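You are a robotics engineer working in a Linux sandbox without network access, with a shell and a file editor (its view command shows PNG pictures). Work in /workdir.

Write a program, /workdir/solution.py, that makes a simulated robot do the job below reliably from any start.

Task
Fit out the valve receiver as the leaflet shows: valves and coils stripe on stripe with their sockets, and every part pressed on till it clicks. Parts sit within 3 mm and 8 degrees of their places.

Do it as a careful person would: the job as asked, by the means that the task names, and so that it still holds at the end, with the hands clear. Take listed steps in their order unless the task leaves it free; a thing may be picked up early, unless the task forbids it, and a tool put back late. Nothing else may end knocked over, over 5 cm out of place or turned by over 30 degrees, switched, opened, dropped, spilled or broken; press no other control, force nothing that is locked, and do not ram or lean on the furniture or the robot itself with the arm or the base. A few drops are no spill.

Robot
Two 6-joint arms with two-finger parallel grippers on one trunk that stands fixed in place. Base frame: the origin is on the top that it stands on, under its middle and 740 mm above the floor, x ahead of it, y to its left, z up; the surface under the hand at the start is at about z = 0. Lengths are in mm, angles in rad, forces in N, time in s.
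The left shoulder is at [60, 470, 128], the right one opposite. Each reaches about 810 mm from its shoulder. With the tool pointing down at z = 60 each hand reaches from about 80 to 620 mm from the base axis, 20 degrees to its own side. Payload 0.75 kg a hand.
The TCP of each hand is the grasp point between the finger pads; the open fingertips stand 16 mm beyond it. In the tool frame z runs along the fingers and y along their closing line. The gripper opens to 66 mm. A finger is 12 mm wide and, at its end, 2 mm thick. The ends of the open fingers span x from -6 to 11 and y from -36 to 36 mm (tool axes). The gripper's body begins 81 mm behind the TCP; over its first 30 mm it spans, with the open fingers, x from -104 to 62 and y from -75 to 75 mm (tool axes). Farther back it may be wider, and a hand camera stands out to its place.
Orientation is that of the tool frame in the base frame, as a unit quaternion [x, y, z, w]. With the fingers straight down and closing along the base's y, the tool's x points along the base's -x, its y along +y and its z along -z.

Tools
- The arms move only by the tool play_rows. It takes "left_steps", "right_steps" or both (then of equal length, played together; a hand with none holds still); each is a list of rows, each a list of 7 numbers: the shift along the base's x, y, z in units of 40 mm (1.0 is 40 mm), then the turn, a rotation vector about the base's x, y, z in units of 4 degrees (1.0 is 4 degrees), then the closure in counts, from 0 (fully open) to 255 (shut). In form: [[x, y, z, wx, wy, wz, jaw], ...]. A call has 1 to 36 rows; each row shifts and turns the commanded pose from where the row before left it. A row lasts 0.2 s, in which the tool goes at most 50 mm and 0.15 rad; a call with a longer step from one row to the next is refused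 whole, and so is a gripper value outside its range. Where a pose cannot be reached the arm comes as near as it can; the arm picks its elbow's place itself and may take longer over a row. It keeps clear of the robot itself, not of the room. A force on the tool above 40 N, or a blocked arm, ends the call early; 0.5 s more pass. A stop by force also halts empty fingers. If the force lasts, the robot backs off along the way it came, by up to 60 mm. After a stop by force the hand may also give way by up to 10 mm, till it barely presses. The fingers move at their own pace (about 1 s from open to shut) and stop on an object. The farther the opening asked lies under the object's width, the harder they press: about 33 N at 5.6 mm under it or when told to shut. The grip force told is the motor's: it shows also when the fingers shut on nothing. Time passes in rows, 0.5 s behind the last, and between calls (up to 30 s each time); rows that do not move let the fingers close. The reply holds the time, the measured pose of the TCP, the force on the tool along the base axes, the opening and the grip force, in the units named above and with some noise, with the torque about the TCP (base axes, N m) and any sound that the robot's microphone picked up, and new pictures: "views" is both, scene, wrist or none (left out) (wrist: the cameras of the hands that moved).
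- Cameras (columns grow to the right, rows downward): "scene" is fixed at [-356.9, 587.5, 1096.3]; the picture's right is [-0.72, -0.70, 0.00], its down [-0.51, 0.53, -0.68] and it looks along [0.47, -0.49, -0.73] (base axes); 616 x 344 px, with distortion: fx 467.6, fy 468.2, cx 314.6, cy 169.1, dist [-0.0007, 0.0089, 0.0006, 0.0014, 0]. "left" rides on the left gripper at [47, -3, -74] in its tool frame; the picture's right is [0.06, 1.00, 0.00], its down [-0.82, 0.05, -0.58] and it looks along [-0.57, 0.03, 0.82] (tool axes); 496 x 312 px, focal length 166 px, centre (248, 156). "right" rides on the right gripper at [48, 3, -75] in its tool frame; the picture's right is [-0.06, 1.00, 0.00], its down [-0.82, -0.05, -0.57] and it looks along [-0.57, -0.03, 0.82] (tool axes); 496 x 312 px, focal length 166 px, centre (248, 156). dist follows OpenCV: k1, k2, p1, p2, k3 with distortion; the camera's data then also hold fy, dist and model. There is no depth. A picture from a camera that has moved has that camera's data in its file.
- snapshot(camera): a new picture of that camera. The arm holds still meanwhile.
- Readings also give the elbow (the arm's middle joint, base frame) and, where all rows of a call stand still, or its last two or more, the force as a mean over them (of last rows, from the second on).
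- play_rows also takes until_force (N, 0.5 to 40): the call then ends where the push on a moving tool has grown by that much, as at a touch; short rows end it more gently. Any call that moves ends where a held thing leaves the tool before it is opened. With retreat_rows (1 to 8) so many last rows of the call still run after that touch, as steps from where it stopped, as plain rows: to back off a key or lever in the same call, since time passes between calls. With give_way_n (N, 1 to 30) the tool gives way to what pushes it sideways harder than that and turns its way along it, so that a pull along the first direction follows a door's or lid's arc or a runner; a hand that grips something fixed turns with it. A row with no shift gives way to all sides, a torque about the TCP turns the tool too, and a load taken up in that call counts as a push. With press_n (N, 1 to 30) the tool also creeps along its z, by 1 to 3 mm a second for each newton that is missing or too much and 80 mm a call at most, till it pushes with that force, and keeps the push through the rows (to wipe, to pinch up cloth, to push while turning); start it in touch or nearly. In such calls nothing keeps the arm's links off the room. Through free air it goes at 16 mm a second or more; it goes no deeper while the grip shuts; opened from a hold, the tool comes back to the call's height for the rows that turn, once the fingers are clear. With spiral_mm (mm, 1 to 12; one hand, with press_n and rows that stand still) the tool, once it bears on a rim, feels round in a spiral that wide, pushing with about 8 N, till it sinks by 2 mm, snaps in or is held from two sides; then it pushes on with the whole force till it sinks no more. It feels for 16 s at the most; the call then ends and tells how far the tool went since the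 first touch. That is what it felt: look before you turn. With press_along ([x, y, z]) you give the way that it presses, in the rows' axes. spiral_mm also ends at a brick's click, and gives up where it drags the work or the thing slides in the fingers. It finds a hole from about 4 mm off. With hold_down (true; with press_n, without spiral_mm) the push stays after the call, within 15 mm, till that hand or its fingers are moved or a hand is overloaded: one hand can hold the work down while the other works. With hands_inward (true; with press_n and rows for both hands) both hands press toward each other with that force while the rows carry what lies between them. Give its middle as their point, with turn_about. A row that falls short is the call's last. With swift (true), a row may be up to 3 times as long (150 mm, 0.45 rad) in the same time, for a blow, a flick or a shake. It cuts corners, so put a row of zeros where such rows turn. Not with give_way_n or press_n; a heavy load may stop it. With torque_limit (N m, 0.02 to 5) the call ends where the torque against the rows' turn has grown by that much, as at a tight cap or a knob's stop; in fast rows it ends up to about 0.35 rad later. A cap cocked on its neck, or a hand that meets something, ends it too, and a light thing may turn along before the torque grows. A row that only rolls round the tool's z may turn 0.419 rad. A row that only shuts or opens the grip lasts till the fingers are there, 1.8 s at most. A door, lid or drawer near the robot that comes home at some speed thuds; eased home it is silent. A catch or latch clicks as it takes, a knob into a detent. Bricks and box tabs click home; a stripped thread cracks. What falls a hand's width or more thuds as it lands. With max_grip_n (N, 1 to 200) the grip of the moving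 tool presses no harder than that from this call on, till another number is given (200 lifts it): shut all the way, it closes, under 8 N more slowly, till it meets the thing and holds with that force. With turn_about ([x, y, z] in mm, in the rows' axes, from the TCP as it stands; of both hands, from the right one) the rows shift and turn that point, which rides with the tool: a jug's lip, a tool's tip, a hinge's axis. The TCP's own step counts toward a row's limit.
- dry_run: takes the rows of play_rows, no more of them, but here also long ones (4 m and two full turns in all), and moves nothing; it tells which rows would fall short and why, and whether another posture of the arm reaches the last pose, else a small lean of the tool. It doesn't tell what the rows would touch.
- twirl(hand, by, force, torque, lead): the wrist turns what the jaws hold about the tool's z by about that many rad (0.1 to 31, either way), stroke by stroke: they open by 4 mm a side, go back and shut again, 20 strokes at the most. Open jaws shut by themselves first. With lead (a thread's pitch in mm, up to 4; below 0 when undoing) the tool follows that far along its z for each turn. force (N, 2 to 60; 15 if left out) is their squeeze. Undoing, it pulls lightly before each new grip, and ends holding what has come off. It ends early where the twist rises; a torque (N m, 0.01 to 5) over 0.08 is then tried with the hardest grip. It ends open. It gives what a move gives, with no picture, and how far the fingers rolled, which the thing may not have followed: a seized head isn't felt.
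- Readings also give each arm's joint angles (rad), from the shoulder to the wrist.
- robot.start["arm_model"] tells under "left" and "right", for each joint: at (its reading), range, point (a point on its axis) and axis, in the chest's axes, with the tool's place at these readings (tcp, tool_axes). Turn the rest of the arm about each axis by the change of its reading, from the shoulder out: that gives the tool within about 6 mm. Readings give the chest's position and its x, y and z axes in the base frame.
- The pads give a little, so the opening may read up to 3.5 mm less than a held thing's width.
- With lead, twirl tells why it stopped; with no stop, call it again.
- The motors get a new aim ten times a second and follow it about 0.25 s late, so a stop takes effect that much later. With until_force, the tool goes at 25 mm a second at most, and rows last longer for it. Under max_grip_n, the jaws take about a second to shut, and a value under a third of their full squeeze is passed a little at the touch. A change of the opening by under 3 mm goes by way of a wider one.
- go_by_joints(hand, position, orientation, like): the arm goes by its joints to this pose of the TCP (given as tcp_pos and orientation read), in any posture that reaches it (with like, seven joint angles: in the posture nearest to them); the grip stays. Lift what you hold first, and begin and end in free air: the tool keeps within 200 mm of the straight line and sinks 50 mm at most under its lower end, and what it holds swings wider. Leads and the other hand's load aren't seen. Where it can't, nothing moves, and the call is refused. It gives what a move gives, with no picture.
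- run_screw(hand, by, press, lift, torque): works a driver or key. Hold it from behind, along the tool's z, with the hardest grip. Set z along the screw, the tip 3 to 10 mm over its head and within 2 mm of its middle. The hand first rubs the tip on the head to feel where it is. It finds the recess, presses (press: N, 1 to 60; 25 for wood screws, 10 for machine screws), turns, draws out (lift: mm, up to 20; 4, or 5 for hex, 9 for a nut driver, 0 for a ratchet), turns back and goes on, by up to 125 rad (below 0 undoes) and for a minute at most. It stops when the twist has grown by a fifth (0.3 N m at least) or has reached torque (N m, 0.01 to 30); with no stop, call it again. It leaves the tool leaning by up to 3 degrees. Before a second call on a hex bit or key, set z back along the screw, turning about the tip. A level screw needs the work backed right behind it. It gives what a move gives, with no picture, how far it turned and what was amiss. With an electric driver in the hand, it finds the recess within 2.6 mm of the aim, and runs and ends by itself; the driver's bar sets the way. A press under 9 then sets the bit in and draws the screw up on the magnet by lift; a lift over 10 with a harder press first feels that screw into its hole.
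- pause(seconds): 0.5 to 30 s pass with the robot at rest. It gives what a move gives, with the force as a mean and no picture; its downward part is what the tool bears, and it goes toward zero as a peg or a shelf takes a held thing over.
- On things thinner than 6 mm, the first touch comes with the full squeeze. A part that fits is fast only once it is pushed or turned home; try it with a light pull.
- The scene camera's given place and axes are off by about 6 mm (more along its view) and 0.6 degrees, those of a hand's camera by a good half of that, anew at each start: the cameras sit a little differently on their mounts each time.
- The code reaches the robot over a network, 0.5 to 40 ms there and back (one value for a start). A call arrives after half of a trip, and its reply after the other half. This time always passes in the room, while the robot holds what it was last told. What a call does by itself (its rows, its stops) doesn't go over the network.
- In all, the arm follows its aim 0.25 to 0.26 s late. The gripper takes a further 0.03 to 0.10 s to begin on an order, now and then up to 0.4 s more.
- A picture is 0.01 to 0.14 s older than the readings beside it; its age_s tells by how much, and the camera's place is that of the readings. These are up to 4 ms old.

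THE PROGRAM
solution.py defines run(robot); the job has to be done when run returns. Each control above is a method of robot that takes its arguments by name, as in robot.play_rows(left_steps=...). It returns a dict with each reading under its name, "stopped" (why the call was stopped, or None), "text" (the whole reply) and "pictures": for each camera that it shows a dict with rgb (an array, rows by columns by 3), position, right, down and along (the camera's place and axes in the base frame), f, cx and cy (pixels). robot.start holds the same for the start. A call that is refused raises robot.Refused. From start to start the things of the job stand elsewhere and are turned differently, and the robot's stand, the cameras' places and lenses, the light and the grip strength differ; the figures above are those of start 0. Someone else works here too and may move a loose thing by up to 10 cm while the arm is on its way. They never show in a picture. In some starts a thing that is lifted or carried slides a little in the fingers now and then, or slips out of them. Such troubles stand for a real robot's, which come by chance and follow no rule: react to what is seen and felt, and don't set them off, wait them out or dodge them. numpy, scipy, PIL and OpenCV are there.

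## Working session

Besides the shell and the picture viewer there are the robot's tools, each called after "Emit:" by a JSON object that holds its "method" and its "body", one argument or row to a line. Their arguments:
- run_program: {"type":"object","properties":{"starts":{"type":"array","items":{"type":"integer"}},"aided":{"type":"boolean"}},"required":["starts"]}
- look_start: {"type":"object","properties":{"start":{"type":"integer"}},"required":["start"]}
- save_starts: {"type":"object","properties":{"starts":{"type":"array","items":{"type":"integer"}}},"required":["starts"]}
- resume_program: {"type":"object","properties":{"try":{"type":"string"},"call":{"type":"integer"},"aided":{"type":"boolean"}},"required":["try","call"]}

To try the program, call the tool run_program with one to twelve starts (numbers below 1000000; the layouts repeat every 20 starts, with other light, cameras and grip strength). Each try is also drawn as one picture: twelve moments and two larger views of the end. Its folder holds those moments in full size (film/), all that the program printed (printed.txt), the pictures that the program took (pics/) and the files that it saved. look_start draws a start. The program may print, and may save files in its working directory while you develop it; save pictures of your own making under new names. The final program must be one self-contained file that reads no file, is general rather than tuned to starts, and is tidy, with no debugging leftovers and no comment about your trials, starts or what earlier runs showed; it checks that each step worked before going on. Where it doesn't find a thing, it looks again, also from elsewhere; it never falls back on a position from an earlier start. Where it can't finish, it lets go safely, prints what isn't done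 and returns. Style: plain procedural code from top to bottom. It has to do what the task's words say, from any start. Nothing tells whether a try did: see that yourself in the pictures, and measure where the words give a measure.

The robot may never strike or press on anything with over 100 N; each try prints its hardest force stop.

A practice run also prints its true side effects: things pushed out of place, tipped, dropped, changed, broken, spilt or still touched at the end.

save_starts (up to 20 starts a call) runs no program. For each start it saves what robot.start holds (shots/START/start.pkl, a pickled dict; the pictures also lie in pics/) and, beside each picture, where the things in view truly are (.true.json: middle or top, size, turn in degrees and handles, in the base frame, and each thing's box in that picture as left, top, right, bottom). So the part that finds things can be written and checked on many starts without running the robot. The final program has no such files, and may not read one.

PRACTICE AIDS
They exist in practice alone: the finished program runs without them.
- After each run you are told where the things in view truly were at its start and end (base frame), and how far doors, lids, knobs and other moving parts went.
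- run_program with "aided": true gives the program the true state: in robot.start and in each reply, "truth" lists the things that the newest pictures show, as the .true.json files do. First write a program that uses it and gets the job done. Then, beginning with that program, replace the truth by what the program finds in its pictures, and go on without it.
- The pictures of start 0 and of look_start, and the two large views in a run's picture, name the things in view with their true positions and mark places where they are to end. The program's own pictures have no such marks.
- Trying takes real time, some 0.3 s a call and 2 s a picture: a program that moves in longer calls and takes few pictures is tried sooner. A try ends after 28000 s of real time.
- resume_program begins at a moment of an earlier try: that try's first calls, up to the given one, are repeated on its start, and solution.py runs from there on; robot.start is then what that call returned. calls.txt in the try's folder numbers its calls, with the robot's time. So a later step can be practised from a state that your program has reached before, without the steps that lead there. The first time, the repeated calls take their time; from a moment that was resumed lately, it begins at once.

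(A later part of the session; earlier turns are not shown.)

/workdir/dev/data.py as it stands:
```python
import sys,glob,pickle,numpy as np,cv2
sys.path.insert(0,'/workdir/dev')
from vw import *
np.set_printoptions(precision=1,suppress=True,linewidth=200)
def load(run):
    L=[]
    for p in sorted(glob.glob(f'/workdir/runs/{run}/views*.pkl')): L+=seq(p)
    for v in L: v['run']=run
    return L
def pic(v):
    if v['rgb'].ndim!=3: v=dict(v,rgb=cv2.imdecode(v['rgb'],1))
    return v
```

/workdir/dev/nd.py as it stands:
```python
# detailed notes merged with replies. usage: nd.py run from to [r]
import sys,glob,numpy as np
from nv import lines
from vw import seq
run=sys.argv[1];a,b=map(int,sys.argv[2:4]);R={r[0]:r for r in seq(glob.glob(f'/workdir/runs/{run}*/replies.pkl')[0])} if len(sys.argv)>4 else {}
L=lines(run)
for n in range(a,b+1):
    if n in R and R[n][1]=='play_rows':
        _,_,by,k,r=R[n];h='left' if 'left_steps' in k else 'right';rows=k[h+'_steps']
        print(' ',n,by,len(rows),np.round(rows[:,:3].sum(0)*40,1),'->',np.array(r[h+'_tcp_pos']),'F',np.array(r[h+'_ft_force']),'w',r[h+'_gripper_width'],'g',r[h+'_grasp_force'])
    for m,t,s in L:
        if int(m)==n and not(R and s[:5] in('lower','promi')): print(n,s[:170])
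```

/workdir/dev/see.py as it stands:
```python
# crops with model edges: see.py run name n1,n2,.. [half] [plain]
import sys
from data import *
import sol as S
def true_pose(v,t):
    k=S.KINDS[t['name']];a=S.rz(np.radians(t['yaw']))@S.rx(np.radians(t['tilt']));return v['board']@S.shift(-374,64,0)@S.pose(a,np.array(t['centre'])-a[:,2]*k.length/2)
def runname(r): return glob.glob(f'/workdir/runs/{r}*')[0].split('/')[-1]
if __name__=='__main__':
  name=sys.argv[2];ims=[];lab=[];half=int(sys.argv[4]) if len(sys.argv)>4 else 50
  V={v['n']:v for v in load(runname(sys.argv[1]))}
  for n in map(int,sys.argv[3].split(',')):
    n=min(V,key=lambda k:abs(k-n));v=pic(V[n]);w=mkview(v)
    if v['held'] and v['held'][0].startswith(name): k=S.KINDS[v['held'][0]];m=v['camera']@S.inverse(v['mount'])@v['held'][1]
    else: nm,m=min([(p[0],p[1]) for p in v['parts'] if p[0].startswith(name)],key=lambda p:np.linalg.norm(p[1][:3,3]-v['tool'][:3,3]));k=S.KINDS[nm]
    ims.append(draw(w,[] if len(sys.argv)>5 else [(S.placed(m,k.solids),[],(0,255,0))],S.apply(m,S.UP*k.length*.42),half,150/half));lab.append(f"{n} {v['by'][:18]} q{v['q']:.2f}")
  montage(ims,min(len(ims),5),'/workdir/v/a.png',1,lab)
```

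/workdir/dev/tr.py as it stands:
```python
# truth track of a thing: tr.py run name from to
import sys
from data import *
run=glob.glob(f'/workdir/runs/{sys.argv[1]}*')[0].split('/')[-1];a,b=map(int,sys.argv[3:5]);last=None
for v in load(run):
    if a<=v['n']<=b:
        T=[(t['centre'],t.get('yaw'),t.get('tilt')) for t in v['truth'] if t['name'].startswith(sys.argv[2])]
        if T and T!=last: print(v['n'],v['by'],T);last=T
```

```bash
cd /workdir; cat src/20_things.py src/50_travel.py src/58_room.py
```

```text
# ---------------------------------------------------------------- the receiver, from the middle of its work board

BOARD_TOP, DECK, SOCKET_TOP, HOLDER_TOP, RING_TOP, RING_FOOT = 9.0, 59.0, 74.3, 71.2, 24.3, 11.0
SOCKETS = {"V1": (58, 116), "RED": (58, 52), "V2": (58, -12), "GREEN": (0, 84), "OUTPUT": (-2, 14), "RECT": (-8, -56)}
HOLDERS = {"BLUE": (-62, 40), "YELLOW": (-62, -16)}
SHAFTS = {"GAIN": (-58, 112), "TUNE": (-58, -100)}
RINGS = [(-5, 190), (-5, 255), (-5, -186), (-5, -252), (98, -184), (98, -250)]
SLOTS = [(-100, -252), (-100, -186)]
TABLE = [box(-150, 900, -900, 900, -40, 0, (165, 158, 140))]
PAPER = (165, 161, 152)
LEAFLET = [box(0, 193, -210, 210, 0, 4, PAPER)] + placed(pose(ry(np.radians(27)), (10.5, 0, 2)),
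                                                         [box(0, 1, -210, 210, 0, 297, PAPER)])


def receiver_solids():
    """The board with its rings and slots, and the bare chassis."""
    wood, wood_side = (145, 114, 80), (60, 46, 33)
    solids = [box(-158, 158, -287.5, 287.5, 0, BOARD_TOP, (110, 85, 58), (58, 80, 100)),
              box(-87.2, 87.2, -144, 144, BOARD_TOP, DECK, (42, 47, 48), (98, 103, 99)),
              box(22.3, 81.6, -137.6, -68.6, DECK, 120, (25, 25, 25), (42, 42, 42)),
              cone(-16, -123.7, DECK, 101.4, 13, 13, (75, 75, 73), (125, 125, 122)),
              box(-155.6, -146, -55.2, 55.2, BOARD_TOP, BOARD_TOP + 0.2, (185, 185, 175))]
    for x, y in SOCKETS.values():
        solids += [cone(x, y, DECK, SOCKET_TOP, 17.5, 17.5, (32, 21, 16), (70, 48, 40)),
                   cone(x, y, SOCKET_TOP, SOCKET_TOP + 0.1, 3.9, 3.9, (10, 8, 8)),
                   cone(x - 14.1, y, SOCKET_TOP, SOCKET_TOP + 0.2, 1.9, 1.9, (190, 185, 175)),
                   box(x - 17.9, x - 17, y - 1.7, y + 1.7, DECK + 1.5, SOCKET_TOP - 1.2, (140, 138, 130))]
    for (x, y), label in zip(HOLDERS.values(), ((48, 66, 115), (165, 128, 45))):
        solids += [box(x - 7.6, x + 7.6, y - 15, y + 15, DECK, HOLDER_TOP, (105, 100, 90), (215, 212, 197)),
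                   box(x - 17, x - 11, y - 15, y + 15, DECK, DECK + 0.2, label)]
    for x, y in SHAFTS.values():
        solids += [cone(x, y, DECK, DECK + 4.6, 6.3, 6.3, (55, 46, 27), (110, 86, 40)),
                   cone(x, y, DECK + 4.6, DECK + 20.5, 2.6, 2.6, (72, 68, 60), (135, 135, 133))]
    for x, y in RINGS:
        solids += [cone(x, y, BOARD_TOP, RING_TOP, 14.9, 14.9, wood_side, wood),
                   cone(x, y, RING_TOP, RING_TOP + 0.1, 11.4, 11.4, (45, 41, 35))]
    for x, y in SLOTS:
        solids += [box(x + d - 3.5, x + d + 3.5, y - 15, y + 15, BOARD_TOP, 20.7, wood_side, wood) for d in (-5.4, 5.4)]
    return solids


# ---------------------------------------------------------------- the parts: foot at the origin, stripe towards -y

BLACK, STEEL, WHITE, COPPER = (32, 31, 30), (140, 140, 138), (200, 200, 190), (100, 50, 18)


def lathe(profile, side, top=None):
    return [cone(0, 0, z0, z1, r0, r1, side, top) for (z0, r0), (z1, r1) in zip(profile, profile[1:]) if z1 > z0]


def octal_base(radius, colour):
    return lathe([(14.7, radius), (30.6, radius)], colour) + lathe([(1, 3.7), (14.7, 3.7)], colour)


def electrodes(low, high, width, depth, mica):
    discs = [cone(0, 0, z - 0.2, z + 0.2, mica, mica, (95, 95, 92)) for z in (low, high)]
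    return discs + [box(-width / 2, width / 2, -depth / 2, depth / 2, low, high, (35, 35, 37))]


def new_kind(name, solids, hull, holds, **traits):
    """holds: heights and widths at which to grip. entry: the way from the first touch to the seat. stripe: its radius.
    symmetry: the turn after which it fits again. bite: how far the fingertips may pass its axis when it lies."""
    points = np.vstack([skin(s, 12) for s in hull])
    usual = dict(stripe=None, symmetry=360, turn_step=15, entry=13, bite=12, best_slant=24, best_height=22,
                 pins=14.7, length=points[:, 2].max(), widest=2 * points[:, 0].max(), lying=points[:, 1].max())
    return Record(name=name, solids=solids, hull=hull, points=points, holds=holds, **{**usual, **traits})


def small_valve():
    solids = (octal_base(15.25, BLACK) + lathe([(30.6, 14.2), (70.8, 14.1), (75.5, 12.8)], GLASS)
              + electrodes(41.2, 66.5, 12.7, 7, 9) + lathe([(75.5, 12.7), (79.6, 9.3), (82.1, 3.7)], (60, 62, 63)))
    hull = lathe([(0, 10), (14, 10), (14, 15), (30, 15), (30, 14), (72, 14), (82, 7)], BLACK)
    return new_kind("small valve", solids, hull, [(24.5, 30), (38, 28), (52, 28), (65, 28)], stripe=15.7)


def tall_valve():
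    bulb = [(30.6, 15.3), (50, 20), (64, 22.2), (78, 20), (91, 15.3), (102, 14.4)]
    solids = (octal_base(16.6, (75, 36, 28)) + lathe(bulb, GLASS) + electrodes(40.8, 82.2, 20, 10, 13.1)
              + lathe([(102, 14.3), (109, 10.5), (112, 5)], (60, 62, 63)))
    hull = lathe([(0, 10), (14, 10), (14, 16.5), (34, 16.5)] + bulb[1:4] + [(102, 15), (112, 8)], BLACK)
    return new_kind("tall valve", solids, hull, [(24, 33), (64, 44), (97, 32)], stripe=17)


def metal_valve():
    body = [(30.6, 16.5), (33.7, 16.5), (33.7, 12.9), (81, 12.9), (84.3, 10.8)]
    hull = lathe([(0, 10), (14, 10), (14, 15), (30.6, 15)] + body, BLACK)
    return new_kind("black metal valve", octal_base(15.3, BLACK) + lathe(body, BLACK), hull,
                    [(23.5, 30.3), (46, 26), (60, 26), (73, 26)], stripe=15.7)


def coil(name, colour, winding):
    solids = (octal_base(15.3, colour) + lathe([(30.6, 15), (78, 15), (78, 16.8), (80.3, 16.8)], colour)
              + lathe([(z, 15.4) for z in winding], COPPER))
    hull = lathe([(0, 10), (14, 10), (14, 15), (77, 15), (77, 16.5), (80, 16.5)], BLACK)
    return new_kind(name, solids, hull, [(24.5, 30), (37, 30), (52, 30), (66, 30)], stripe=15.7)


def crystal(name, colour):
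    solids = [box(-10.1, 10.1, -4.8, 4.8, 10.2, 38.8, colour), box(-7.8, 7.8, -5, 5, 16.4, 35.1, MIRROR)]
    solids += [cone(x, 0, 0.3, 10.2, 0.8, 0.8, MIRROR) for x in (-6.2, 6.2)]
    return new_kind(name, solids, [solids[0], box(-7, 7, -2, 2, 0, 10)], [(18, 20), (24, 20), (31, 20)],
                    symmetry=180, turn_step=90, pins=10.2, entry=9.5, bite=3.2, best_slant=45, best_height=24)


def can():
    solids = lathe([(0, 21.1), (91.5, 21.1), (93, 19.5)], MIRROR)
    return new_kind("screening can", solids, solids, [(22, 42), (38, 42), (54, 42), (70, 42)], symmetry=15, entry=86, pins=0,
                    best_slant=32, best_height=50)


def knob():
    body = lathe([(0, 15), (17, 14.7), (21, 12.3)], BLACK)
    return new_kind("fluted knob", body + lathe([(21, 8.5), (21.2, 8.5)], STEEL), body, [(10, 30)], symmetry=15,
                    entry=14, pins=0.1, best_slant=20, best_height=7)


KINDS = {kind.name: kind for kind in (
    small_valve(), can(), coil("green coil", (28, 85, 42), (37.5, 47)), coil("red coil", (140, 36, 32), (37.2, 55.2)),
    metal_valve(), tall_valve(), crystal("yellow crystal", (140, 108, 25)), crystal("blue crystal", (30, 44, 100)),
    knob())}

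# the leaflet's steps: which kind goes where, and how high its foot then is
STEPS = [("small valve", SOCKETS["V1"], 61), ("small valve", SOCKETS["V2"], 61),
         ("screening can", SOCKETS["V1"], 59), ("screening can", SOCKETS["V2"], 59),
         ("red coil", SOCKETS["RED"], 61), ("green coil", SOCKETS["GREEN"], 61),
         ("tall valve", SOCKETS["OUTPUT"], 61), ("black metal valve", SOCKETS["RECT"], 61),
         ("yellow crystal", HOLDERS["YELLOW"], 61.7), ("blue crystal", HOLDERS["BLUE"], 61.7),
         ("fluted knob", SHAFTS["GAIN"], 65.8), ("fluted knob", SHAFTS["TUNE"], 65.8)]


def new_part(kind, m):
    """evidence: for a stripe at each degree round it. promise, ends: how sure its pose is, and which end is which."""
    return Record(kind=kind, pose=m, stripe=0.0, evidence=np.zeros(360), views=[], hand=None, seated=False,
                  lost=False, trusted=False, promise=0.0, ends=0.0, failures=[], second_thoughts=0)


# ---------------------------------------------------------------- moving clear of things

CELL, MAP_CORNER, MAP_SIZE = 2.0, np.array([-160.0, -720.0]), (480, 720)
MARGINS = (3, 6, 10, 16, 24, 34)
TIP_NEED = np.where(finger_points(0)[:, 2] > 4, 0.8, 3.0)


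def cells_of(points):
    return np.clip(((points[..., :2] - MAP_CORNER) / CELL + 0.5).astype(np.int32), 0, np.array(MAP_SIZE) - 1)


def with_solids(heights, solids):
    """The height map with these solids on it; all that lies under a solid counts as taken."""
    heights = heights.copy()
    for s in solids:
        points, patch = skin(s, 1000), np.zeros(MAP_SIZE, np.uint8)
        cv2.fillConvexPoly(patch, cv2.convexHull(np.ascontiguousarray(cells_of(points)[:, ::-1])), 1)
        np.maximum(heights, points[:, 2].max(), out=heights, where=patch > 0)
    return heights


def part_solids(without=()):
    """The hulls of the parts that no hand holds."""
    parts = [part for part in world.parts if not part.hand and not any(part is other for other in without)]
    return [s for part in parts for s in placed(part.pose, part.kind.hull)]


def terrain(without=(), more=()):
    """The height map with the parts on it, as it is and widened by each of the margins."""
    layers = [with_solids(world.heights, part_solids(without) + list(more))]
    for growth in np.diff(np.round(np.r_[0, MARGINS] / CELL - 0.1)).astype(int):
        layers.append(cv2.dilate(layers[-1], cv2.getStructuringElement(cv2.MORPH_ELLIPSE, (2 * growth + 1,) * 2)))
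    return np.dstack(layers)


def height_at(ground, points):
    cells = cells_of(points)
    return ground[cells[..., 0], cells[..., 1]]


def margins_kept(ground, points, need):
    """How many of the margins each set of points keeps, with need (mm) to spare above the ground; -1 if it touches."""
    return ((points[..., 2] - need)[..., None] >= height_at(ground, points)).all(-2).sum(-1) - 1


def forearm_points(hand, q):
    along = (rz(q[..., 0]) @ ry(q[..., 1] + q[..., 2]))[..., None, :, 2]
    return apply(tool_at(hand, q), [[0, 0, -HAND_LENGTH]]) - np.linspace(0, FOREARM, 13)[:, None] * along


def hand_room(ground, poses, width):
    """0 where the hand does not fit, 1 where it only just does, up to 5 where it has plenty of room."""
    return np.clip(np.minimum(margins_kept(ground, apply(poses, finger_points(width)), TIP_NEED) + 1,
                              margins_kept(ground, apply(poses, BODY_POINTS), 7) - 1), 0, 5)


def other_hand(hand):
    return world.hands["left" if hand.side == "right" else "right"]


def free_to_travel(hand, ground, q, margin=5):
    """Whether hand, forearm and load are clear of the ground and of the other arm at each of these readings."""
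    points = [BODY_POINTS, finger_points(FULL_OPENING)]
    points += [apply(hand.grip, hand.held.kind.points)] if hand.held else []
    points, forearm = apply(tool_at(hand, q), np.vstack(points)), forearm_points(hand, q)
    free = (margins_kept(ground, points, 22) >= margin) & (margins_kept(ground, forearm, 50) > margin)
    other = other_hand(hand)
    joints = read_joints(other)
    balls = np.vstack([forearm_points(other, joints), apply(tool_at(other, joints), [[0, 0, -40], [-30, 0, -115]])])
    own = np.concatenate([points[..., ::4, :], forearm], -2)
    return free & (np.linalg.norm(own[..., None, :] - balls, axis=-1).min((-1, -2)) > 115)


def ladder(hand, q):
    """Readings that lead up from q: straight up as far as the arm reaches, and then by its shoulder."""
    rungs = [q]
    for _ in range(12):
        above = joints_for(hand, raised(tool_at(hand, rungs[-1]), 22))
        straight = leeway(above) > 0 and above[2] > (0.82 if len(rungs) > 2 else 0.62)
        smooth = np.abs(above - rungs[-1]).max() < 0.3
        rungs.append(above if straight and smooth else rungs[-1] + [0, -0.05, 0.03 * (len(rungs) > 5), 0, 0, 0])
    return np.array(rungs)


def route(hand, ground, goal, margin):
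    """A path of joint readings to goal that goes up, across and down, no higher than needed; or None."""
    up, down = ladder(hand, read_joints(hand)), ladder(hand, goal)
    starts, ends = (np.nonzero(free_to_travel(hand, ground, rungs, margin))[0] for rungs in (up, down))
    pairs = [(i, j) for i in starts[::2] for j in ends[::2]]
    for i, j in sorted(pairs, key=lambda pair: (sum(pair), max(pair))):
        across = joint_path(hand, up[i], down[j])
        if free_to_travel(hand, ground, np.linspace(up[i], down[j], 2 * len(across) + 1), margin).all():
            return list(up[1:i + 1]) + across + list(down[:j][::-1])
    note("no route", margin, len(starts), len(ends), list(up[0]), list(goal))
    return None


def short_cut(hand, ground, m):
    """A straight path to a pose near by, if the hand has about as much room on the way as at its ends; or None."""
    path = line_path(hand, tool(hand), m, 15.0) if np.linalg.norm(m[:3, 3] - tool(hand)[:3, 3]) < 140 else None
    if path is None or hand.held:
        return None
    room = hand_room(ground, tool_at(hand, np.array([read_joints(hand)] + path)), FULL_OPENING * (1 - hand.jaw / 255))
    return path if room.min() >= np.clip(min(room[0], room[-1]), 3, 4) else None


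def travel(hand, ground, m):
    """Takes the tool to m. Tells whether it got there."""
    goal = joints_for(hand, m)
    for _ in range(2 * (leeway(goal) > -1e-6)):
        path = short_cut(hand, ground, m) or route(hand, ground, goal, 5) or route(hand, ground, goal, 3)
        if path is None or not drive(hand, path):
            return False
        if np.linalg.norm(tool(hand)[:3, 3] - m[:3, 3]) < 24:
            return True
        note("short", tool(hand), m)
    return False


def rise(hand, ground):
    """Lifts the hand until it is well clear of everything."""
    rungs = ladder(hand, read_joints(hand))
    free = free_to_travel(hand, ground, rungs)
    return drive(hand, list(rungs[1:max(free.argmax(), 2) + 1 if free.any() else 7]))


def slide(hand, m, step=25.0):
    """Takes the tool to m along a straight line. Tells whether it got there."""
    path = line_path(hand, tool(hand), m, step)
    return path is not None and drive(hand, path)


def park(hand, ground):
    side = np.sign(SHOULDERS[hand.side][1])
    rest = pose(leaning(-10 * side, 0), SHOULDERS[hand.side] + [230, -40 * side, 130])
    return np.linalg.norm(tool(hand)[:3, 3] - rest[:3, 3]) < 40 or travel(hand, ground, rest)


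# ---------------------------------------------------------------- getting to know the place

ROBOT_BODY = [cone(0, 0, 0, 900, 45, 45, (40, 42, 55))] + [
    cone(x, y, 0, top, radius, radius, (35, 35, 36)) for x, y, _ in SHOULDERS.values()
    for top, radius in ((25, 105), (130, 70))]
OUT_OF_BOUNDS = [box(745, 900, -900, 900, 0, 400), box(-200, 900, -900, -660, 0, 400), box(-200, 900, 660, 900, 0, 400)]
BEHIND_BOARD = np.array([190, 0, 0])


def scene_pixels(picture, points):
    x, y, z = ((points - picture["position"]) @ picture[axis] for axis in ("right", "down", "along"))
    return np.stack([x / z * picture["f"] + picture["cx"], y / z * picture["fy"] + picture["cy"]], -1)


def scene_agreement(picture, image, solids, m, shifts):
    """For each shift of the solids from m, how well their colours correlate with the scene camera's picture."""
    solids, origin = placed(m, solids), picture["position"]
    corners = unit(np.vstack([skin(s, 1000) for s in solids]) - origin)
    axes = np.array([picture["right"], picture["down"], picture["along"]])
    slopes = (corners @ axes[:2].T) / (corners @ axes[2:].T)
    grid = np.meshgrid(*np.linspace(slopes.min(0) - 0.02, slopes.max(0) + 0.02, 48).T, [1])
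    rays = unit(np.dstack(grid).reshape(-1, 3) @ axes)
    depth, index, colours, _ = cast(solids, origin, rays)
    widened = cv2.dilate(np.where(index < 0, 0, depth).reshape(48, 48), np.ones((5, 5))).ravel()
    points = (origin + rays * np.where(index < 0, widened, depth)[:, None])[widened > 0]
    expected = log_colour(np.where(index[:, None] < 0, TABLE[0].top, colours))[widened > 0]
    seen = sample(image, scene_pixels(picture, points + shifts[:, None]))
    expected, seen = (3 * logs - 2.5 * logs.mean(-1, keepdims=True) for logs in (expected, seen))
    expected, seen = (unit((logs - logs.mean(-2, keepdims=True)).reshape(logs.shape[:-2] + (-1,)))
                      for logs in (expected, seen))
    return seen @ expected


def find_in_scene(picture, solids, middle, spread):
    """The pose on the table, about middle, at which the solids agree best with the scene picture, and how well."""
    matrix = np.array([[picture["f"], 0, picture["cx"]], [0, picture["fy"], picture["cy"]], [0, 0, 1]])
    image = log_colour(cv2.undistort(picture["rgb"], matrix, np.array(picture["dist"], float)))
    best = (-1, shift(*middle, 0))
    for reach, step, turns in ((spread, 20, range(-64, 65, 8)), (24, 6, range(-8, 9, 2)), (8, 2, np.arange(-2, 2.1, 0.5))):
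        offsets = np.arange(-reach, reach + 1, step)
        shifts, start, best = np.dstack(np.meshgrid(offsets, offsets, [0])).reshape(-1, 3), best[1], (-1, None)
        for m in start @ pose(rz(np.radians(turns))):
            scores = scene_agreement(picture, cv2.GaussianBlur(image, (0, 0), 0.5 + step / 10), solids, m, shifts)
            best = max(best, (scores.max(), shift(*shifts[scores.argmax()]) @ m), key=lambda pair: pair[0])
    return best


def leaflet_steps(m, play=(0, 0)):
    """The leaflet at m as a flight of steps for the height map, with this much play forwards and sideways."""
    return placed(m, [box(-play[0], 193, -210 - play[1], 210 + play[1], 0, 4)] + [
        box(8 + 0.51 * z - play[0], 193, -210 - play[1], 210 + play[1], 0, z + 8) for z in range(0, 262, 8)])


def find_leaflet(views):
    """The pose behind the receiver at which the views show paper just within the leaflet's outline and not round it."""
    sides = [apply(LEAFLET[1].pose, [(0, y * sign, z) for z in range(-140, -20, 10) for sign in (-1, 1)])
             for y in (203, 217)]
    inside, outside = (np.vstack([rim, [(x, y, 3) for y in range(-200, 201, 20)]]) for rim, x in zip(sides, (6, -7)))
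    places = BEHIND_BOARD + np.dstack(np.meshgrid(np.arange(-30, 31, 3), np.arange(-80, 81, 4), [0])).reshape(-1, 3)
    poses = (world.board @ pose(rz(np.radians([-2, 0, 2]))[:, None], places)).reshape(-1, 4, 4)
    paper = [np.exp(-unlikeness(view.balanced, np.array(PAPER), 0.75, 1.45, 1, 0.04))[..., None] for view in views]
    scores = fused(views, paper, apply(poses, inside))[0] - fused(views, paper, apply(poses, outside))[0]
    return poses[scores.mean((1, 2)).argmax()]


def map_room(leaflet_solids, clutter=np.zeros(MAP_SIZE, np.float32)):
    world.heights = with_solids(clutter, world.receiver + ROBOT_BODY + OUT_OF_BOUNDS + leaflet_solids)


def clutter_heights(views):
    """How high the things may be that lie round the board, or that may lie where the views do not reach."""
    floor = floor_between(MAP_CORNER, MAP_CORNER + CELL * np.array(MAP_SIZE))
    heights = np.clip(1.8 * (clutter_depth(views, floor) - PITCH), 0, UNKNOWN_HEIGHT) * (floor[..., 2] < BOARD_TOP / 2)
    return cv2.resize(np.float32(heights), MAP_SIZE[::-1])


def meet_receiver(hand):
    """Looks at the receiver until two views agree on it, which calibrates the arm. Tells whether they did."""
    agreed, unlearnt, ground = 0, (hand.errors, hand.covariance), wary_terrain()
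    park(other_hand(hand), ground)
    landmarks = apply(world.board, [(x, y, SOCKET_TOP) for x in range(-90, 91, 30) for y in range(-150, 151, 30)])
    for _, m in choose_views([hand], ground + 50, landmarks + 50 * UP, 5):
        if travel(hand, ground, m):
            quality = look(hand).quality
            note("meet", hand.side, quality, m)
            agreed = agreed + 1 if quality > 0.28 else 0
            if not agreed:
                hand.errors, hand.covariance = unlearnt
            if agreed == 2:
                return True
    return False


def get_to_know_the_place():
    """Finds the receiver, calibrates the arms on it, and finds what lies round it. Tells whether that worked."""
    picture = robot.start["pictures"]["scene"]
    for attempt in range(3):
        world.board = find_in_scene(picture, receiver_solids(), (380, 0), 240)[1]
        world.receiver = placed(world.board, receiver_solids())
        map_room(leaflet_steps(world.board @ shift(*BEHIND_BOARD), (30, 80)))
        for side in SHOULDERS:
            world.hands[side] = new_hand(side)
        if all(meet_receiver(hand) for hand in world.hands.values()):
            break
        for hand in world.hands.values():
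            park(hand, wary_terrain())
        picture = robot.snapshot(camera="scene")["pictures"]["scene"]
    else:
        return False
    views = survey(*work_area(), 18)
    for view in views:
        view.camera = tool_at(view.hand, view.joints) @ mount(view.hand)
        set_against(view)
    leaflet = find_leaflet(views)
    world.fixtures = placed(leaflet, LEAFLET) + ROBOT_BODY
    for view in views:
        set_against(view)
    map_room(leaflet_steps(leaflet, (3, 8)), clutter_heights(views))
    take_in(views, *work_area())
    return True
```

```bash
cd /workdir/dev; python3 tr.py 022_start52 "small valve" 0 240 | head -40; python3 nd.py 022_start52 70 170 | cut -c1-220 | grep -v -E "lower|swoop" | head -50; python3 see.py 022_start52 "small valve" 60,66,129,131,157 70
```

```text
3 meet_receiver/<genexpr> [([146.0, 45.0, 15.0], -10.0, 92), ([549.0, -85.0, 15.0], 2.0, 92)]
83 check_grip/pick_up [([147.0, 38.0, 170.0], 9.0, 92), ([549.0, -85.0, 15.0], 2.0, 92)]
86 check_grip/put_down [([366.0, 132.0, 90.0], -32.0, 2), ([549.0, -85.0, 15.0], 2.0, 92)]
99 still_there/move_part [([368.0, 126.0, 52.0], -32.0, 0), ([549.0, -85.0, 15.0], 2.0, 92)]
113 check_grip/pick_up [([368.0, 124.0, 114.0], -31.0, 0), ([549.0, -85.0, 15.0], 2.0, 92)]
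115 check_grip/press_home [([430.0, 50.0, 132.0], -90.0, 2), ([549.0, -85.0, 15.0], 2.0, 92)]
127 leave_seated/press_home [([432.0, 52.0, 102.0], -91.0, 0), ([549.0, -85.0, 15.0], 2.0, 92)]
147 look_over/survey [([432.0, 52.0, 102.0], -91.0, 0), ([556.0, -86.0, 15.0], 0.0, 92)]
168 look_over/survey [([432.0, 52.0, 102.0], -91.0, 0), ([556.0, -117.0, 15.0], 90.0, 92)]
202 look_over/survey [([432.0, 52.0, 102.0], -91.0, 0), ([557.0, -118.0, 15.0], -2.0, 92)]
223 look_over/survey [([432.0, 52.0, 102.0], -91.0, 0), ([558.0, -103.0, 15.0], 86.0, 92)]
72 picked [[yellow crystal [393.3 -389.8 4.6] 0.58 0.73]]
72 STEP 0 small valve
72 choice small valve 21.18 left (166,42,19 h143 l-40 r0) 20.36
72 choice small valve 23.62 left (128,46,18 h169 l-10 r15) 63.76
74 promise 0.69
74 seen [-0.1 0.2 1.6] [-0.2 -0.7 0.6] stripe 0.02 15.00 0.84
76 promise 0.68
76 seen [0.1 -1.1 -2.2] [0.1 0.4 -0.2] stripe 0.02 15.00 0.84
76 pick open 46.00 pose [197.7 32.1 15.3] [-0.99 0.16 -0.05]
80 shut 26.10 expected 28.00
81 lift [0.2 5.6 6.9] -6.70
83    true held [-0.3 2.0 1.1] 9.00 92
83 share 0.63 0.63
83 grip 0.33 26.10 [65.9 -2.1 22.1] [-0.98 0.04 -0.17] stripe 0.00 15.00
83 target 15.96 False [379.3 123.9 11.0] [0.00 0.00 1.00]
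86    true held [-0.8 1.4 0.3] -32.00 2
86 share 0.68 0.68
86 grip 0.42 25.70 [65.9 -1.8 22.3] [-0.99 0.04 -0.17] stripe 0.00 15.00
86 line up (368,125,78 h-14 l80 r2) True
94 down [0.3 -0.6 0.3] [-0.2 -0.4 -0.0] 2.60
96 choice small valve 4.72 left (378,124,62 h165 l11 r0) 35.07
99 promise 0.68
99 seen [-0.2 0.3 0.1] [0.0 0.0 0.0] stripe 0.00 300.00 0.84
99 choice small valve 2.04 left (379,125,49 h90 l12 r0) 21.57
102 promise 0.55
102 seen [-1.0 0.1 -1.1] [0.1 -0.1 -2.0] stripe 0.50 -90.50 0.84
102 choice small valve 2.65 left (377,123,48 h73 l22 r0) 21.72
104 promise 0.64
104 seen [-0.2 -0.2 1.0] [-0.1 0.1 -1.0] stripe 1.79 -89.51 0.84
106 promise 0.63
106 seen [-0.1 -0.6 0.0] [-0.0 0.0 1.0] stripe 2.75 -90.31 0.84
106 pick open 62.00 pose [377.8 123.5 11.0] [0.00 -0.00 1.00]
110 shut 29.60 expected 30.00
111 lift [-0.2 1.4 6.7] -7.80
113    true held [0.3 0.6 1.0] -31.00 0
113 share 0.56 0.56
113 grip 0.56 29.60 [13.2 0.2 38.0] [-0.37 -0.00 -0.93] stripe 2.26 -90.07
113 target 1.51 True [443.0 50.5 61.0] [0.00 0.00 1.00]
115    true held [-0.5 -0.3 0.5] -90.00 2
115 share 0.64 0.64
115 grip 0.55 29.60 [13.4 0.3 38.1] [-0.38 -0.00 -0.93] stripe 2.24 -89.94
115 line up (440,49,99 h15 l22 r0) True
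121 push [-0.1 -0.0 0.0] [-0.1 0.2 -0.2] -1.30
122 !! play_rows None snap
122 push [0.2 -0.4 -1.3] [-0.0 0.1 -0.6] 4.40
124 opened [1.4 0.4 1.2] True
127 promise 0.71
127 left [-0.5 -0.0 0.1] [-0.1 -0.1 -0.0]
127 STEP 1 small valve
127 choice small valve 56.14 right (560,-74,24 h62 l29 r0) 55.88
```

View /workdir/v/a.png

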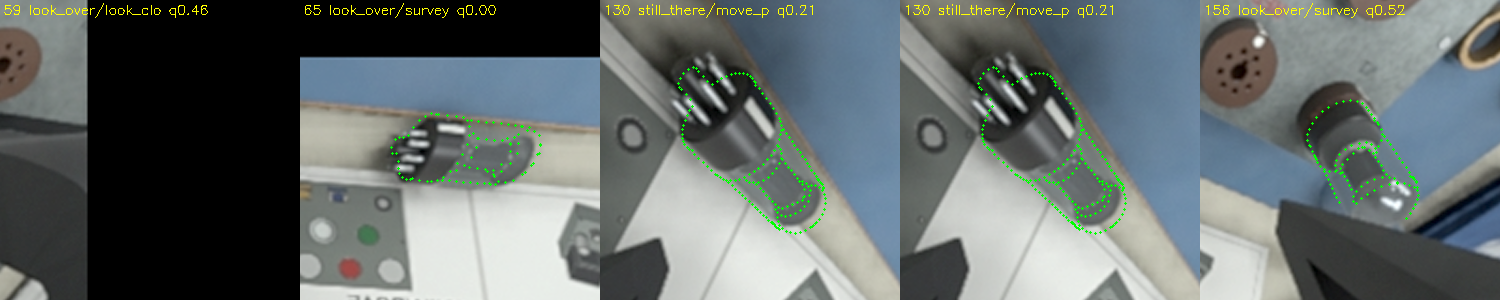

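```bash
cd /workdir/dev; python3 nd.py 022_start52 127 146 r | cut -c1-220 | head -60; cat lay.py; python3 lay.py | cut -c1-250 | head -70
```

```text
127 left [-0.5 -0.0 0.1] [-0.1 -0.1 -0.0]
127 STEP 1 small valve
127 choice small valve 56.14 right (560,-74,24 h62 l29 r0) 55.88
  128 travel 13 [-150.4  376.4   41.1] -> [278.4 428.1 270.3] F [3.7 0.1 2.2] w 59.5 g 0.0
  129 travel 15 [ 258.6  326.8 -184.7] -> [ 528.6 -101.2   82.6] F [0.4 0.5 2.6] w 66.0 g 0.1
130 seen [1.7 -0.5 -5.1] [0.8 -0.0 -0.1] stripe 3.15 121.53 0.85
  131 travel 7 [ 20.   26.9 -36.9] -> [551.3 -75.3  49.1] F [-0.2  0.8  4.5] w 65.8 g 0.0
132 seen [-0.8 -0.7 1.0] [-0.0 -0.0 -0.2] stripe 4.65 121.01 0.85
132 pick open 66.00 pose [561.1 -127.0 12.9] [0.02 1.00 -0.03]
  133 swoop 7 [ -3.1   0.8 -22. ] -> [545.7 -73.   24.6] F [2.1 1.  5.7] w 65.8 g 0.0
133 swoop [-2.4 1.3 5.4] [0.1 0.6 0.0] 4
  134 swoop 7 [ 2.4 -1.3 -1.4] -> [548.  -74.1  24.8] F [2.4 1.9 8.4] w 65.9 g 0.1
134 swoop [-0.1 0.1 5.7] [0.3 0.1 -0.3] 4
  135 lower 3 [ 0.   0.  -4.5] -> [548.7 -73.4  24.9] F [-0.2  0.1 10.2] w 65.9 g 0.1
  136 rise 5 [  4.    0.4 133.2] -> [550.6 -75.4 123.7] F [-0.1  0.8 -4.6] w 66.0 g 0.2
  137 travel 3 [ -6.4 -10.9 -65.9] -> [547.  -89.   86.1] F [1.1 0.9 2.4] w 1.4 g 0.1
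  139 swoop 8 [  1.1   2.3 -32.8] -> [545.3 -85.1  50.6] F [0.3 0.6 1.8] w 1.4 g 0.1
139 swoop [-2.8 1.4 5.3] [-0.4 -0.1 -0.0] 1.80
  140 swoop 7 [ 2.8 -1.4 -1.3] -> [547.8 -85.2  50. ] F [0.7 1.5 3. ] w 1.4 g 0.1
140 swoop [-0.2 1.2 4.7] [-0.2 0.0 0.2] 3.00
  141 lower 3 [ 0.  0. -6.] -> [548.6 -84.9  44.6] F [-1.4 -0.3  3.3] w 1.4 g 0.1
  142 lower 3 [ 0.  0. -6.] -> [551.6 -84.8  44.1] F [3.9 3.5 9.9] w 1.4 g 0.1
142 drag [32.0 0.0 0.0] -2.90
  143 slide 7 [36.1 -2.   5.2] -> [581.  -88.3  36.4] F [-11.7  -6.3  -0.5] w 1.4 g 0.1
  144 rise 6 [ -7.9  -5.3 172. ] -> [580.5 -91.1 195.8] F [13.7  8.9  3.2] w 1.4 g 0.0
144 LOST small valve [561.8 -86.0 11.6]
  145 travel 12 [-307.4 -338.    59. ] -> [ 273.4 -428.8  276.4] F [2.9 0.  1.5] w 1.4 g 0.0
  146 travel 25 [ 115.8 -375.5  -54.5] -> [385.9  52.1 211.1] F [-4.   6.8 -2.5] w 65.5 g 0.1
import json,numpy as np
NAMES=('small valve','tall valve','black metal valve','red coil','green coil','blue crystal','yellow crystal','screening can','fluted knob')
def things(s):
    th={}
    for c in ['scene','left','right']:
        for t in json.load(open(f'/workdir/shots/{s}/pics/000_{c}.true.json'))['things']:
            th[(t['name'],tuple(t['centre']))]=t
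    return list(th.values())
if __name__=='__main__':
  for s in range(20):
    T=things(s)
    print(s,' '.join('%s(%d,%d,%d|%d,%d)'%({'small valve':'sv','tall valve':'tv','black metal valve':'bv','red coil':'rc','green coil':'gc','blue crystal':'bx','yellow crystal':'yx','screening can':'can','fluted knob':'k'}[t['name']],*t['centre'],t['yaw'],t['tilt']) for t in T if t['name'] in NAMES))
  for s in range(20):
    print(s,[(t['name'],t['centre'],t.get('top_z')) for t in things(s) if t['name'] not in NAMES and 'chassis' not in t['name'] and 'board' not in t['name']])
0 sv(541,170,21|-74,77) sv(228,-11,24|-87,92) tv(420,-370,24|71,102) bv(176,-260,42|109,0) rc(419,-252,25|-32,89) gc(514,-135,24|57,91) bx(250,-278,14|-48,90) yx(559,-398,5|-17,90) can(292,202,56|109,0) k(235,78,20|1,0) can(162,135,20|98,90) k(504,44
1 sv(254,83,24|-163,91) sv(282,146,24|-111,91) tv(419,-324,29|42,86) bv(233,-111,24|-130,96) rc(474,-382,40|-101,0) gc(195,-249,40|-41,0) bx(504,-21,14|-68,90) yx(183,-316,5|-11,90) can(347,158,56|175,0) k(151,-67,11|-149,0) can(127,180,47|157,0) k(5
2 sv(305,188,24|71,91) sv(227,119,24|104,92) tv(512,-55,30|97,84) bv(176,-136,42|-115,0) rc(236,-180,24|-88,91) gc(420,-402,16|15,89) bx(247,-80,14|-46,90) can(472,191,56|-90,0) k(230,54,20|1,0) can(406,127,56|66,0) k(197,221,15|13,20)
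3 sv(267,129,24|-81,91) sv(204,-5,21|79,76) tv(237,-411,22|115,100) bv(496,-404,42|119,0) rc(480,-252,52|154,1) gc(327,-324,25|30,89) bx(192,-119,5|179,90) yx(531,-252,14|-140,90) can(508,53,56|168,0) k(85,167,11|66,0) can(515,-119,56|148,0) k(552,17
4 sv(233,54,24|134,91) sv(211,121,23|-105,108) tv(284,-348,30|-162,84) bv(526,-50,24|-26,95) rc(512,-383,40|18,0) gc(219,-268,25|-58,103) bx(228,-20,14|99,90) yx(247,-92,14|148,90) can(496,174,56|-73,0) k(160,-76,11|-72,0) can(512,45,56|179,0) k(206,
5 sv(255,199,24|-117,91) sv(517,62,24|95,92) tv(318,-303,29|-12,86) bv(184,-230,42|125,0) rc(197,-54,40|-178,0) gc(522,-207,24|-116,88) bx(555,-398,5|-9,90) yx(180,-150,5|-90,90) can(434,186,56|57,0) k(359,280,11|86,0) can(163,176,47|143,0) k(525,171
6 sv(207,5,21|-55,105) sv(228,154,24|-92,92) tv(174,-310,21|-62,85) bv(477,-373,42|13,0) rc(98,-216,16|171,89) gc(331,-288,25|-17,89) bx(530,-295,14|-66,90) yx(154,-257,5|-7,90) can(430,190,56|-108,0) k(134,153,11|137,0) can(522,108,56|-99,0) k(222,-
7 sv(183,-43,41|-48,0) sv(222,184,24|140,91) tv(239,-168,30|64,84) bv(489,-271,25|-77,95) rc(524,9,24|118,91) gc(184,-272,40|-45,0) bx(352,-397,8|-3,69) yx(490,-335,14|131,90) can(497,158,56|178,0) k(171,77,11|130,0) can(520,74,56|120,0) k(291,175,20
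8 sv(214,49,22|92,90) sv(240,-139,24|-59,91) tv(506,-148,30|-87,84) bv(299,-316,24|-178,95) rc(195,-21,40|114,0) gc(418,-357,23|165,87) bx(535,-379,5|67,90) yx(244,-314,14|-55,90) can(278,125,56|-125,0) k(133,37,11|-34,0) can(472,122,56|-90,0) k(205,
9 sv(221,74,24|25,91) sv(523,-78,24|40,92) tv(500,-347,30|-119,84) bv(187,-257,42|-52,0) rc(308,-331,25|-174,89) gc(402,-262,25|-27,89) bx(203,30,10|-14,90) yx(174,-93,5|-22,90) can(612,182,47|8,0) k(110,133,11|99,0) can(508,7,56|-62,0) k(247,-37,20|
10 sv(501,128,24|100,91) sv(220,201,23|66,90) tv(485,-351,30|-18,84) bv(544,-333,42|88,0) rc(222,-13,24|82,88) gc(313,-382,16|-131,89) bx(404,-355,14|127,90) yx(231,28,14|95,90) can(519,3,56|155,0) k(351,252,11|-159,0) can(437,155,56|-172,0) k(222,-7
11 sv(223,81,24|30,91) sv(305,214,24|-53,91) tv(216,-192,29|-6,80) bv(550,-326,42|118,0) rc(207,8,23|-54,99) gc(532,-391,40|164,0) bx(185,-307,5|-2,90) yx(188,-91,5|111,90) can(520,14,56|127,0) k(223,197,20|-171,0) can(512,121,56|-126,0) k(107,12,11|
12 sv(146,45,15|-10,92) sv(549,-85,15|2,92) tv(445,-369,22|75,96) bv(550,-325,42|2,0) rc(245,-71,25|34,89) gc(177,-59,40|121,0) bx(192,-304,5|-10,90) yx(378,-388,5|-178,90) can(557,189,47|-99,0) k(241,219,20|30,0) can(488,152,56|35,0) k(315,122,20|15
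13 sv(490,112,24|180,91) sv(499,-119,24|179,91) tv(311,-340,30|68,84) rc(236,-257,27|-101,97) gc(504,-15,25|-1,89) bx(264,-186,14|-60,90) yx(533,-247,14|-22,90) can(431,197,56|36,0) k(198,229,11|46,0) can(295,141,56|-104,0) k(151,-90,11|106,0)
14 sv(141,119,15|-3,92) sv(272,179,24|-149,91) tv(281,-282,31|95,83) bv(207,-219,22|-89,106) rc(374,-334,51|150,1) gc(227,-87,24|62,88) bx(448,-388,5|103,90) yx(528,-294,14|127,90) can(522,198,56|-18,0) k(519,-38,20|180,0) can(449,145,56|-137,0) k(11
15 sv(467,169,24|53,91) sv(154,129,15|91,92) tv(526,-374,21|128,91) bv(509,-164,24|-82,95) rc(203,-10,40|-50,0) gc(320,-327,24|1,91) bx(425,-293,14|-117,90) yx(408,-326,14|79,90) can(301,131,56|13,0) k(196,229,11|-4,0) can(503,21,56|11,0) k(225,-182,
16 sv(217,14,24|-165,92) sv(451,136,24|-41,91) tv(447,-344,30|-51,84) bv(531,-292,23|66,106) rc(438,-230,29|-76,79) gc(547,-368,40|63,0) yx(194,-84,5|123,90) can(243,259,47|-93,0) can(238,144,56|-112,0) k(176,0,11|-67,0)
17 sv(200,285,15|109,92) sv(451,122,24|69,91) tv(304,-329,30|-95,84) bv(525,-161,25|85,94) rc(229,-137,25|6,89) gc(557,-364,40|149,0) bx(215,-79,14|92,90) yx(193,-363,5|-67,90) can(336,272,20|0,89) k(514,2,20|-166,0) can(163,3,20|78,89) k(504,136,20|
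18 sv(231,-46,24|-132,92) sv(290,247,41|-40,0) tv(518,-258,29|-150,80) bv(315,-291,24|83,95) rc(248,43,25|-178,89) gc(517,-442,16|-54,89) bx(515,-13,14|-49,90) yx(222,-292,14|35,90) can(401,151,56|170,0) k(197,103,11|-108,0) can(500,158,56|-89,0) k(2
19 sv(321,279,15|1,92) sv(202,104,41|-37,0) tv(506,-126,30|93,84) bv(543,-372,42|-159,0) rc(179,-83,40|-95,0) gc(469,-281,25|-89,89) bx(210,-349,13|-127,107) yx(221,-170,14|-46,90) can(588,202,20|-88,89) k(145,84,11|155,0) can(249,46,56|-179,0) k(515
0 [('green t-shirt', [328.0, -518.0, 42.0], 152.0), ('receiver leaflet', [668.0, -28.0, 133.0], None)]
1 [('orange t-shirt', [278.0, 398.0, 51.0], 150.0), ('green t-shirt', [329.0, -518.0, 42.0], 152.0)]
2 [('receiver leaflet', [656.0, -56.0, 133.0], None), ('orange t-shirt', [278.0, 398.0, 51.0], 150.0), ('folded blue t-shirt', [582.0, 387.0, 29.0], None)]
3 [('orange t-shirt', [278.0, 398.0, 51.0], 150.0), ('green t-shirt', [329.0, -518.0, 42.0], 152.0)]
4 [('orange t-shirt', [278.0, 398.0, 51.0], 150.0), ('green t-shirt', [329.0, -518.0, 42.0], 152.0)]
5 [('orange t-shirt', [278.0, 398.0, 51.0], 150.0), ('receiver leaflet', [659.0, -64.0, 133.0], None)]
6 [('orange t-shirt', [278.0, 398.0, 51.0], 150.0), ('green t-shirt', [328.0, -518.0, 42.0], 152.0), ('folded blue t-shirt', [583.0, 387.0, 29.0], None), ('folded blue t-shirt', [588.0, 393.0, 10.0], None)]
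7 [('orange t-shirt', [278.0, 398.0, 51.0], 150.0), ('green t-shirt', [328.0, -518.0, 42.0], 152.0), ('grey caddy', [319.0, 688.0, 21.0], None)]
8 [('orange t-shirt', [278.0, 398.0, 51.0], 150.0), ('green t-shirt', [328.0, -518.0, 42.0], 152.0), ('folded blue t-shirt', [583.0, 387.0, 29.0], None), ('folded blue t-shirt', [588.0, 393.0, 10.0], None)]
9 [('receiver leaflet', [661.0, -69.0, 133.0], None), ('orange t-shirt', [278.0, 398.0, 51.0], 150.0)]
10 [('green t-shirt', [328.0, -518.0, 42.0], 152.0), ('receiver leaflet', [659.0, -64.0, 133.0], None)]
11 [('green t-shirt', [328.0, -518.0, 42.0], 152.0), ('receiver leaflet', [659.0, -64.0, 133.0], None)]
12 [('green t-shirt', [329.0, -518.0, 42.0], 152.0), ('receiver leaflet', [659.0, -64.0, 133.0], None)]
13 [('orange t-shirt', [278.0, 398.0, 51.0], 150.0), ('receiver leaflet', [659.0, -64.0, 133.0], None), ('green t-shirt', [329.0, -518.0, 42.0], 152.0)]
14 [('green t-shirt', [328.0, -518.0, 42.0], 152.0), ('receiver leaflet', [666.0, -62.0, 133.0], None)]
15 [('orange t-shirt', [278.0, 398.0, 51.0], 150.0), ('green t-shirt', [328.0, -518.0, 42.0], 152.0)]
16 [('orange t-shirt', [278.0, 398.0, 51.0], 150.0), ('green t-shirt', [328.0, -518.0, 42.0], 152.0), ('folded blue t-shirt', [583.0, 387.0, 29.0], None), ('folded blue t-shirt', [588.0, 393.0, 10.0], None), ('grey caddy', [319.0, 688.0, 21.0], None)
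17 [('orange t-shirt', [278.0, 398.0, 51.0], 150.0), ('receiver leaflet', [659.0, -64.0, 133.0], None)]
18 [('green t-shirt', [328.0, -518.0, 42.0], 152.0), ('receiver leaflet', [659.0, -64.0, 133.0], None)]
19 [('green t-shirt', [328.0, -518.0, 42.0], 152.0), ('receiver leaflet', [655.0, -67.0, 133.0], None)]
```

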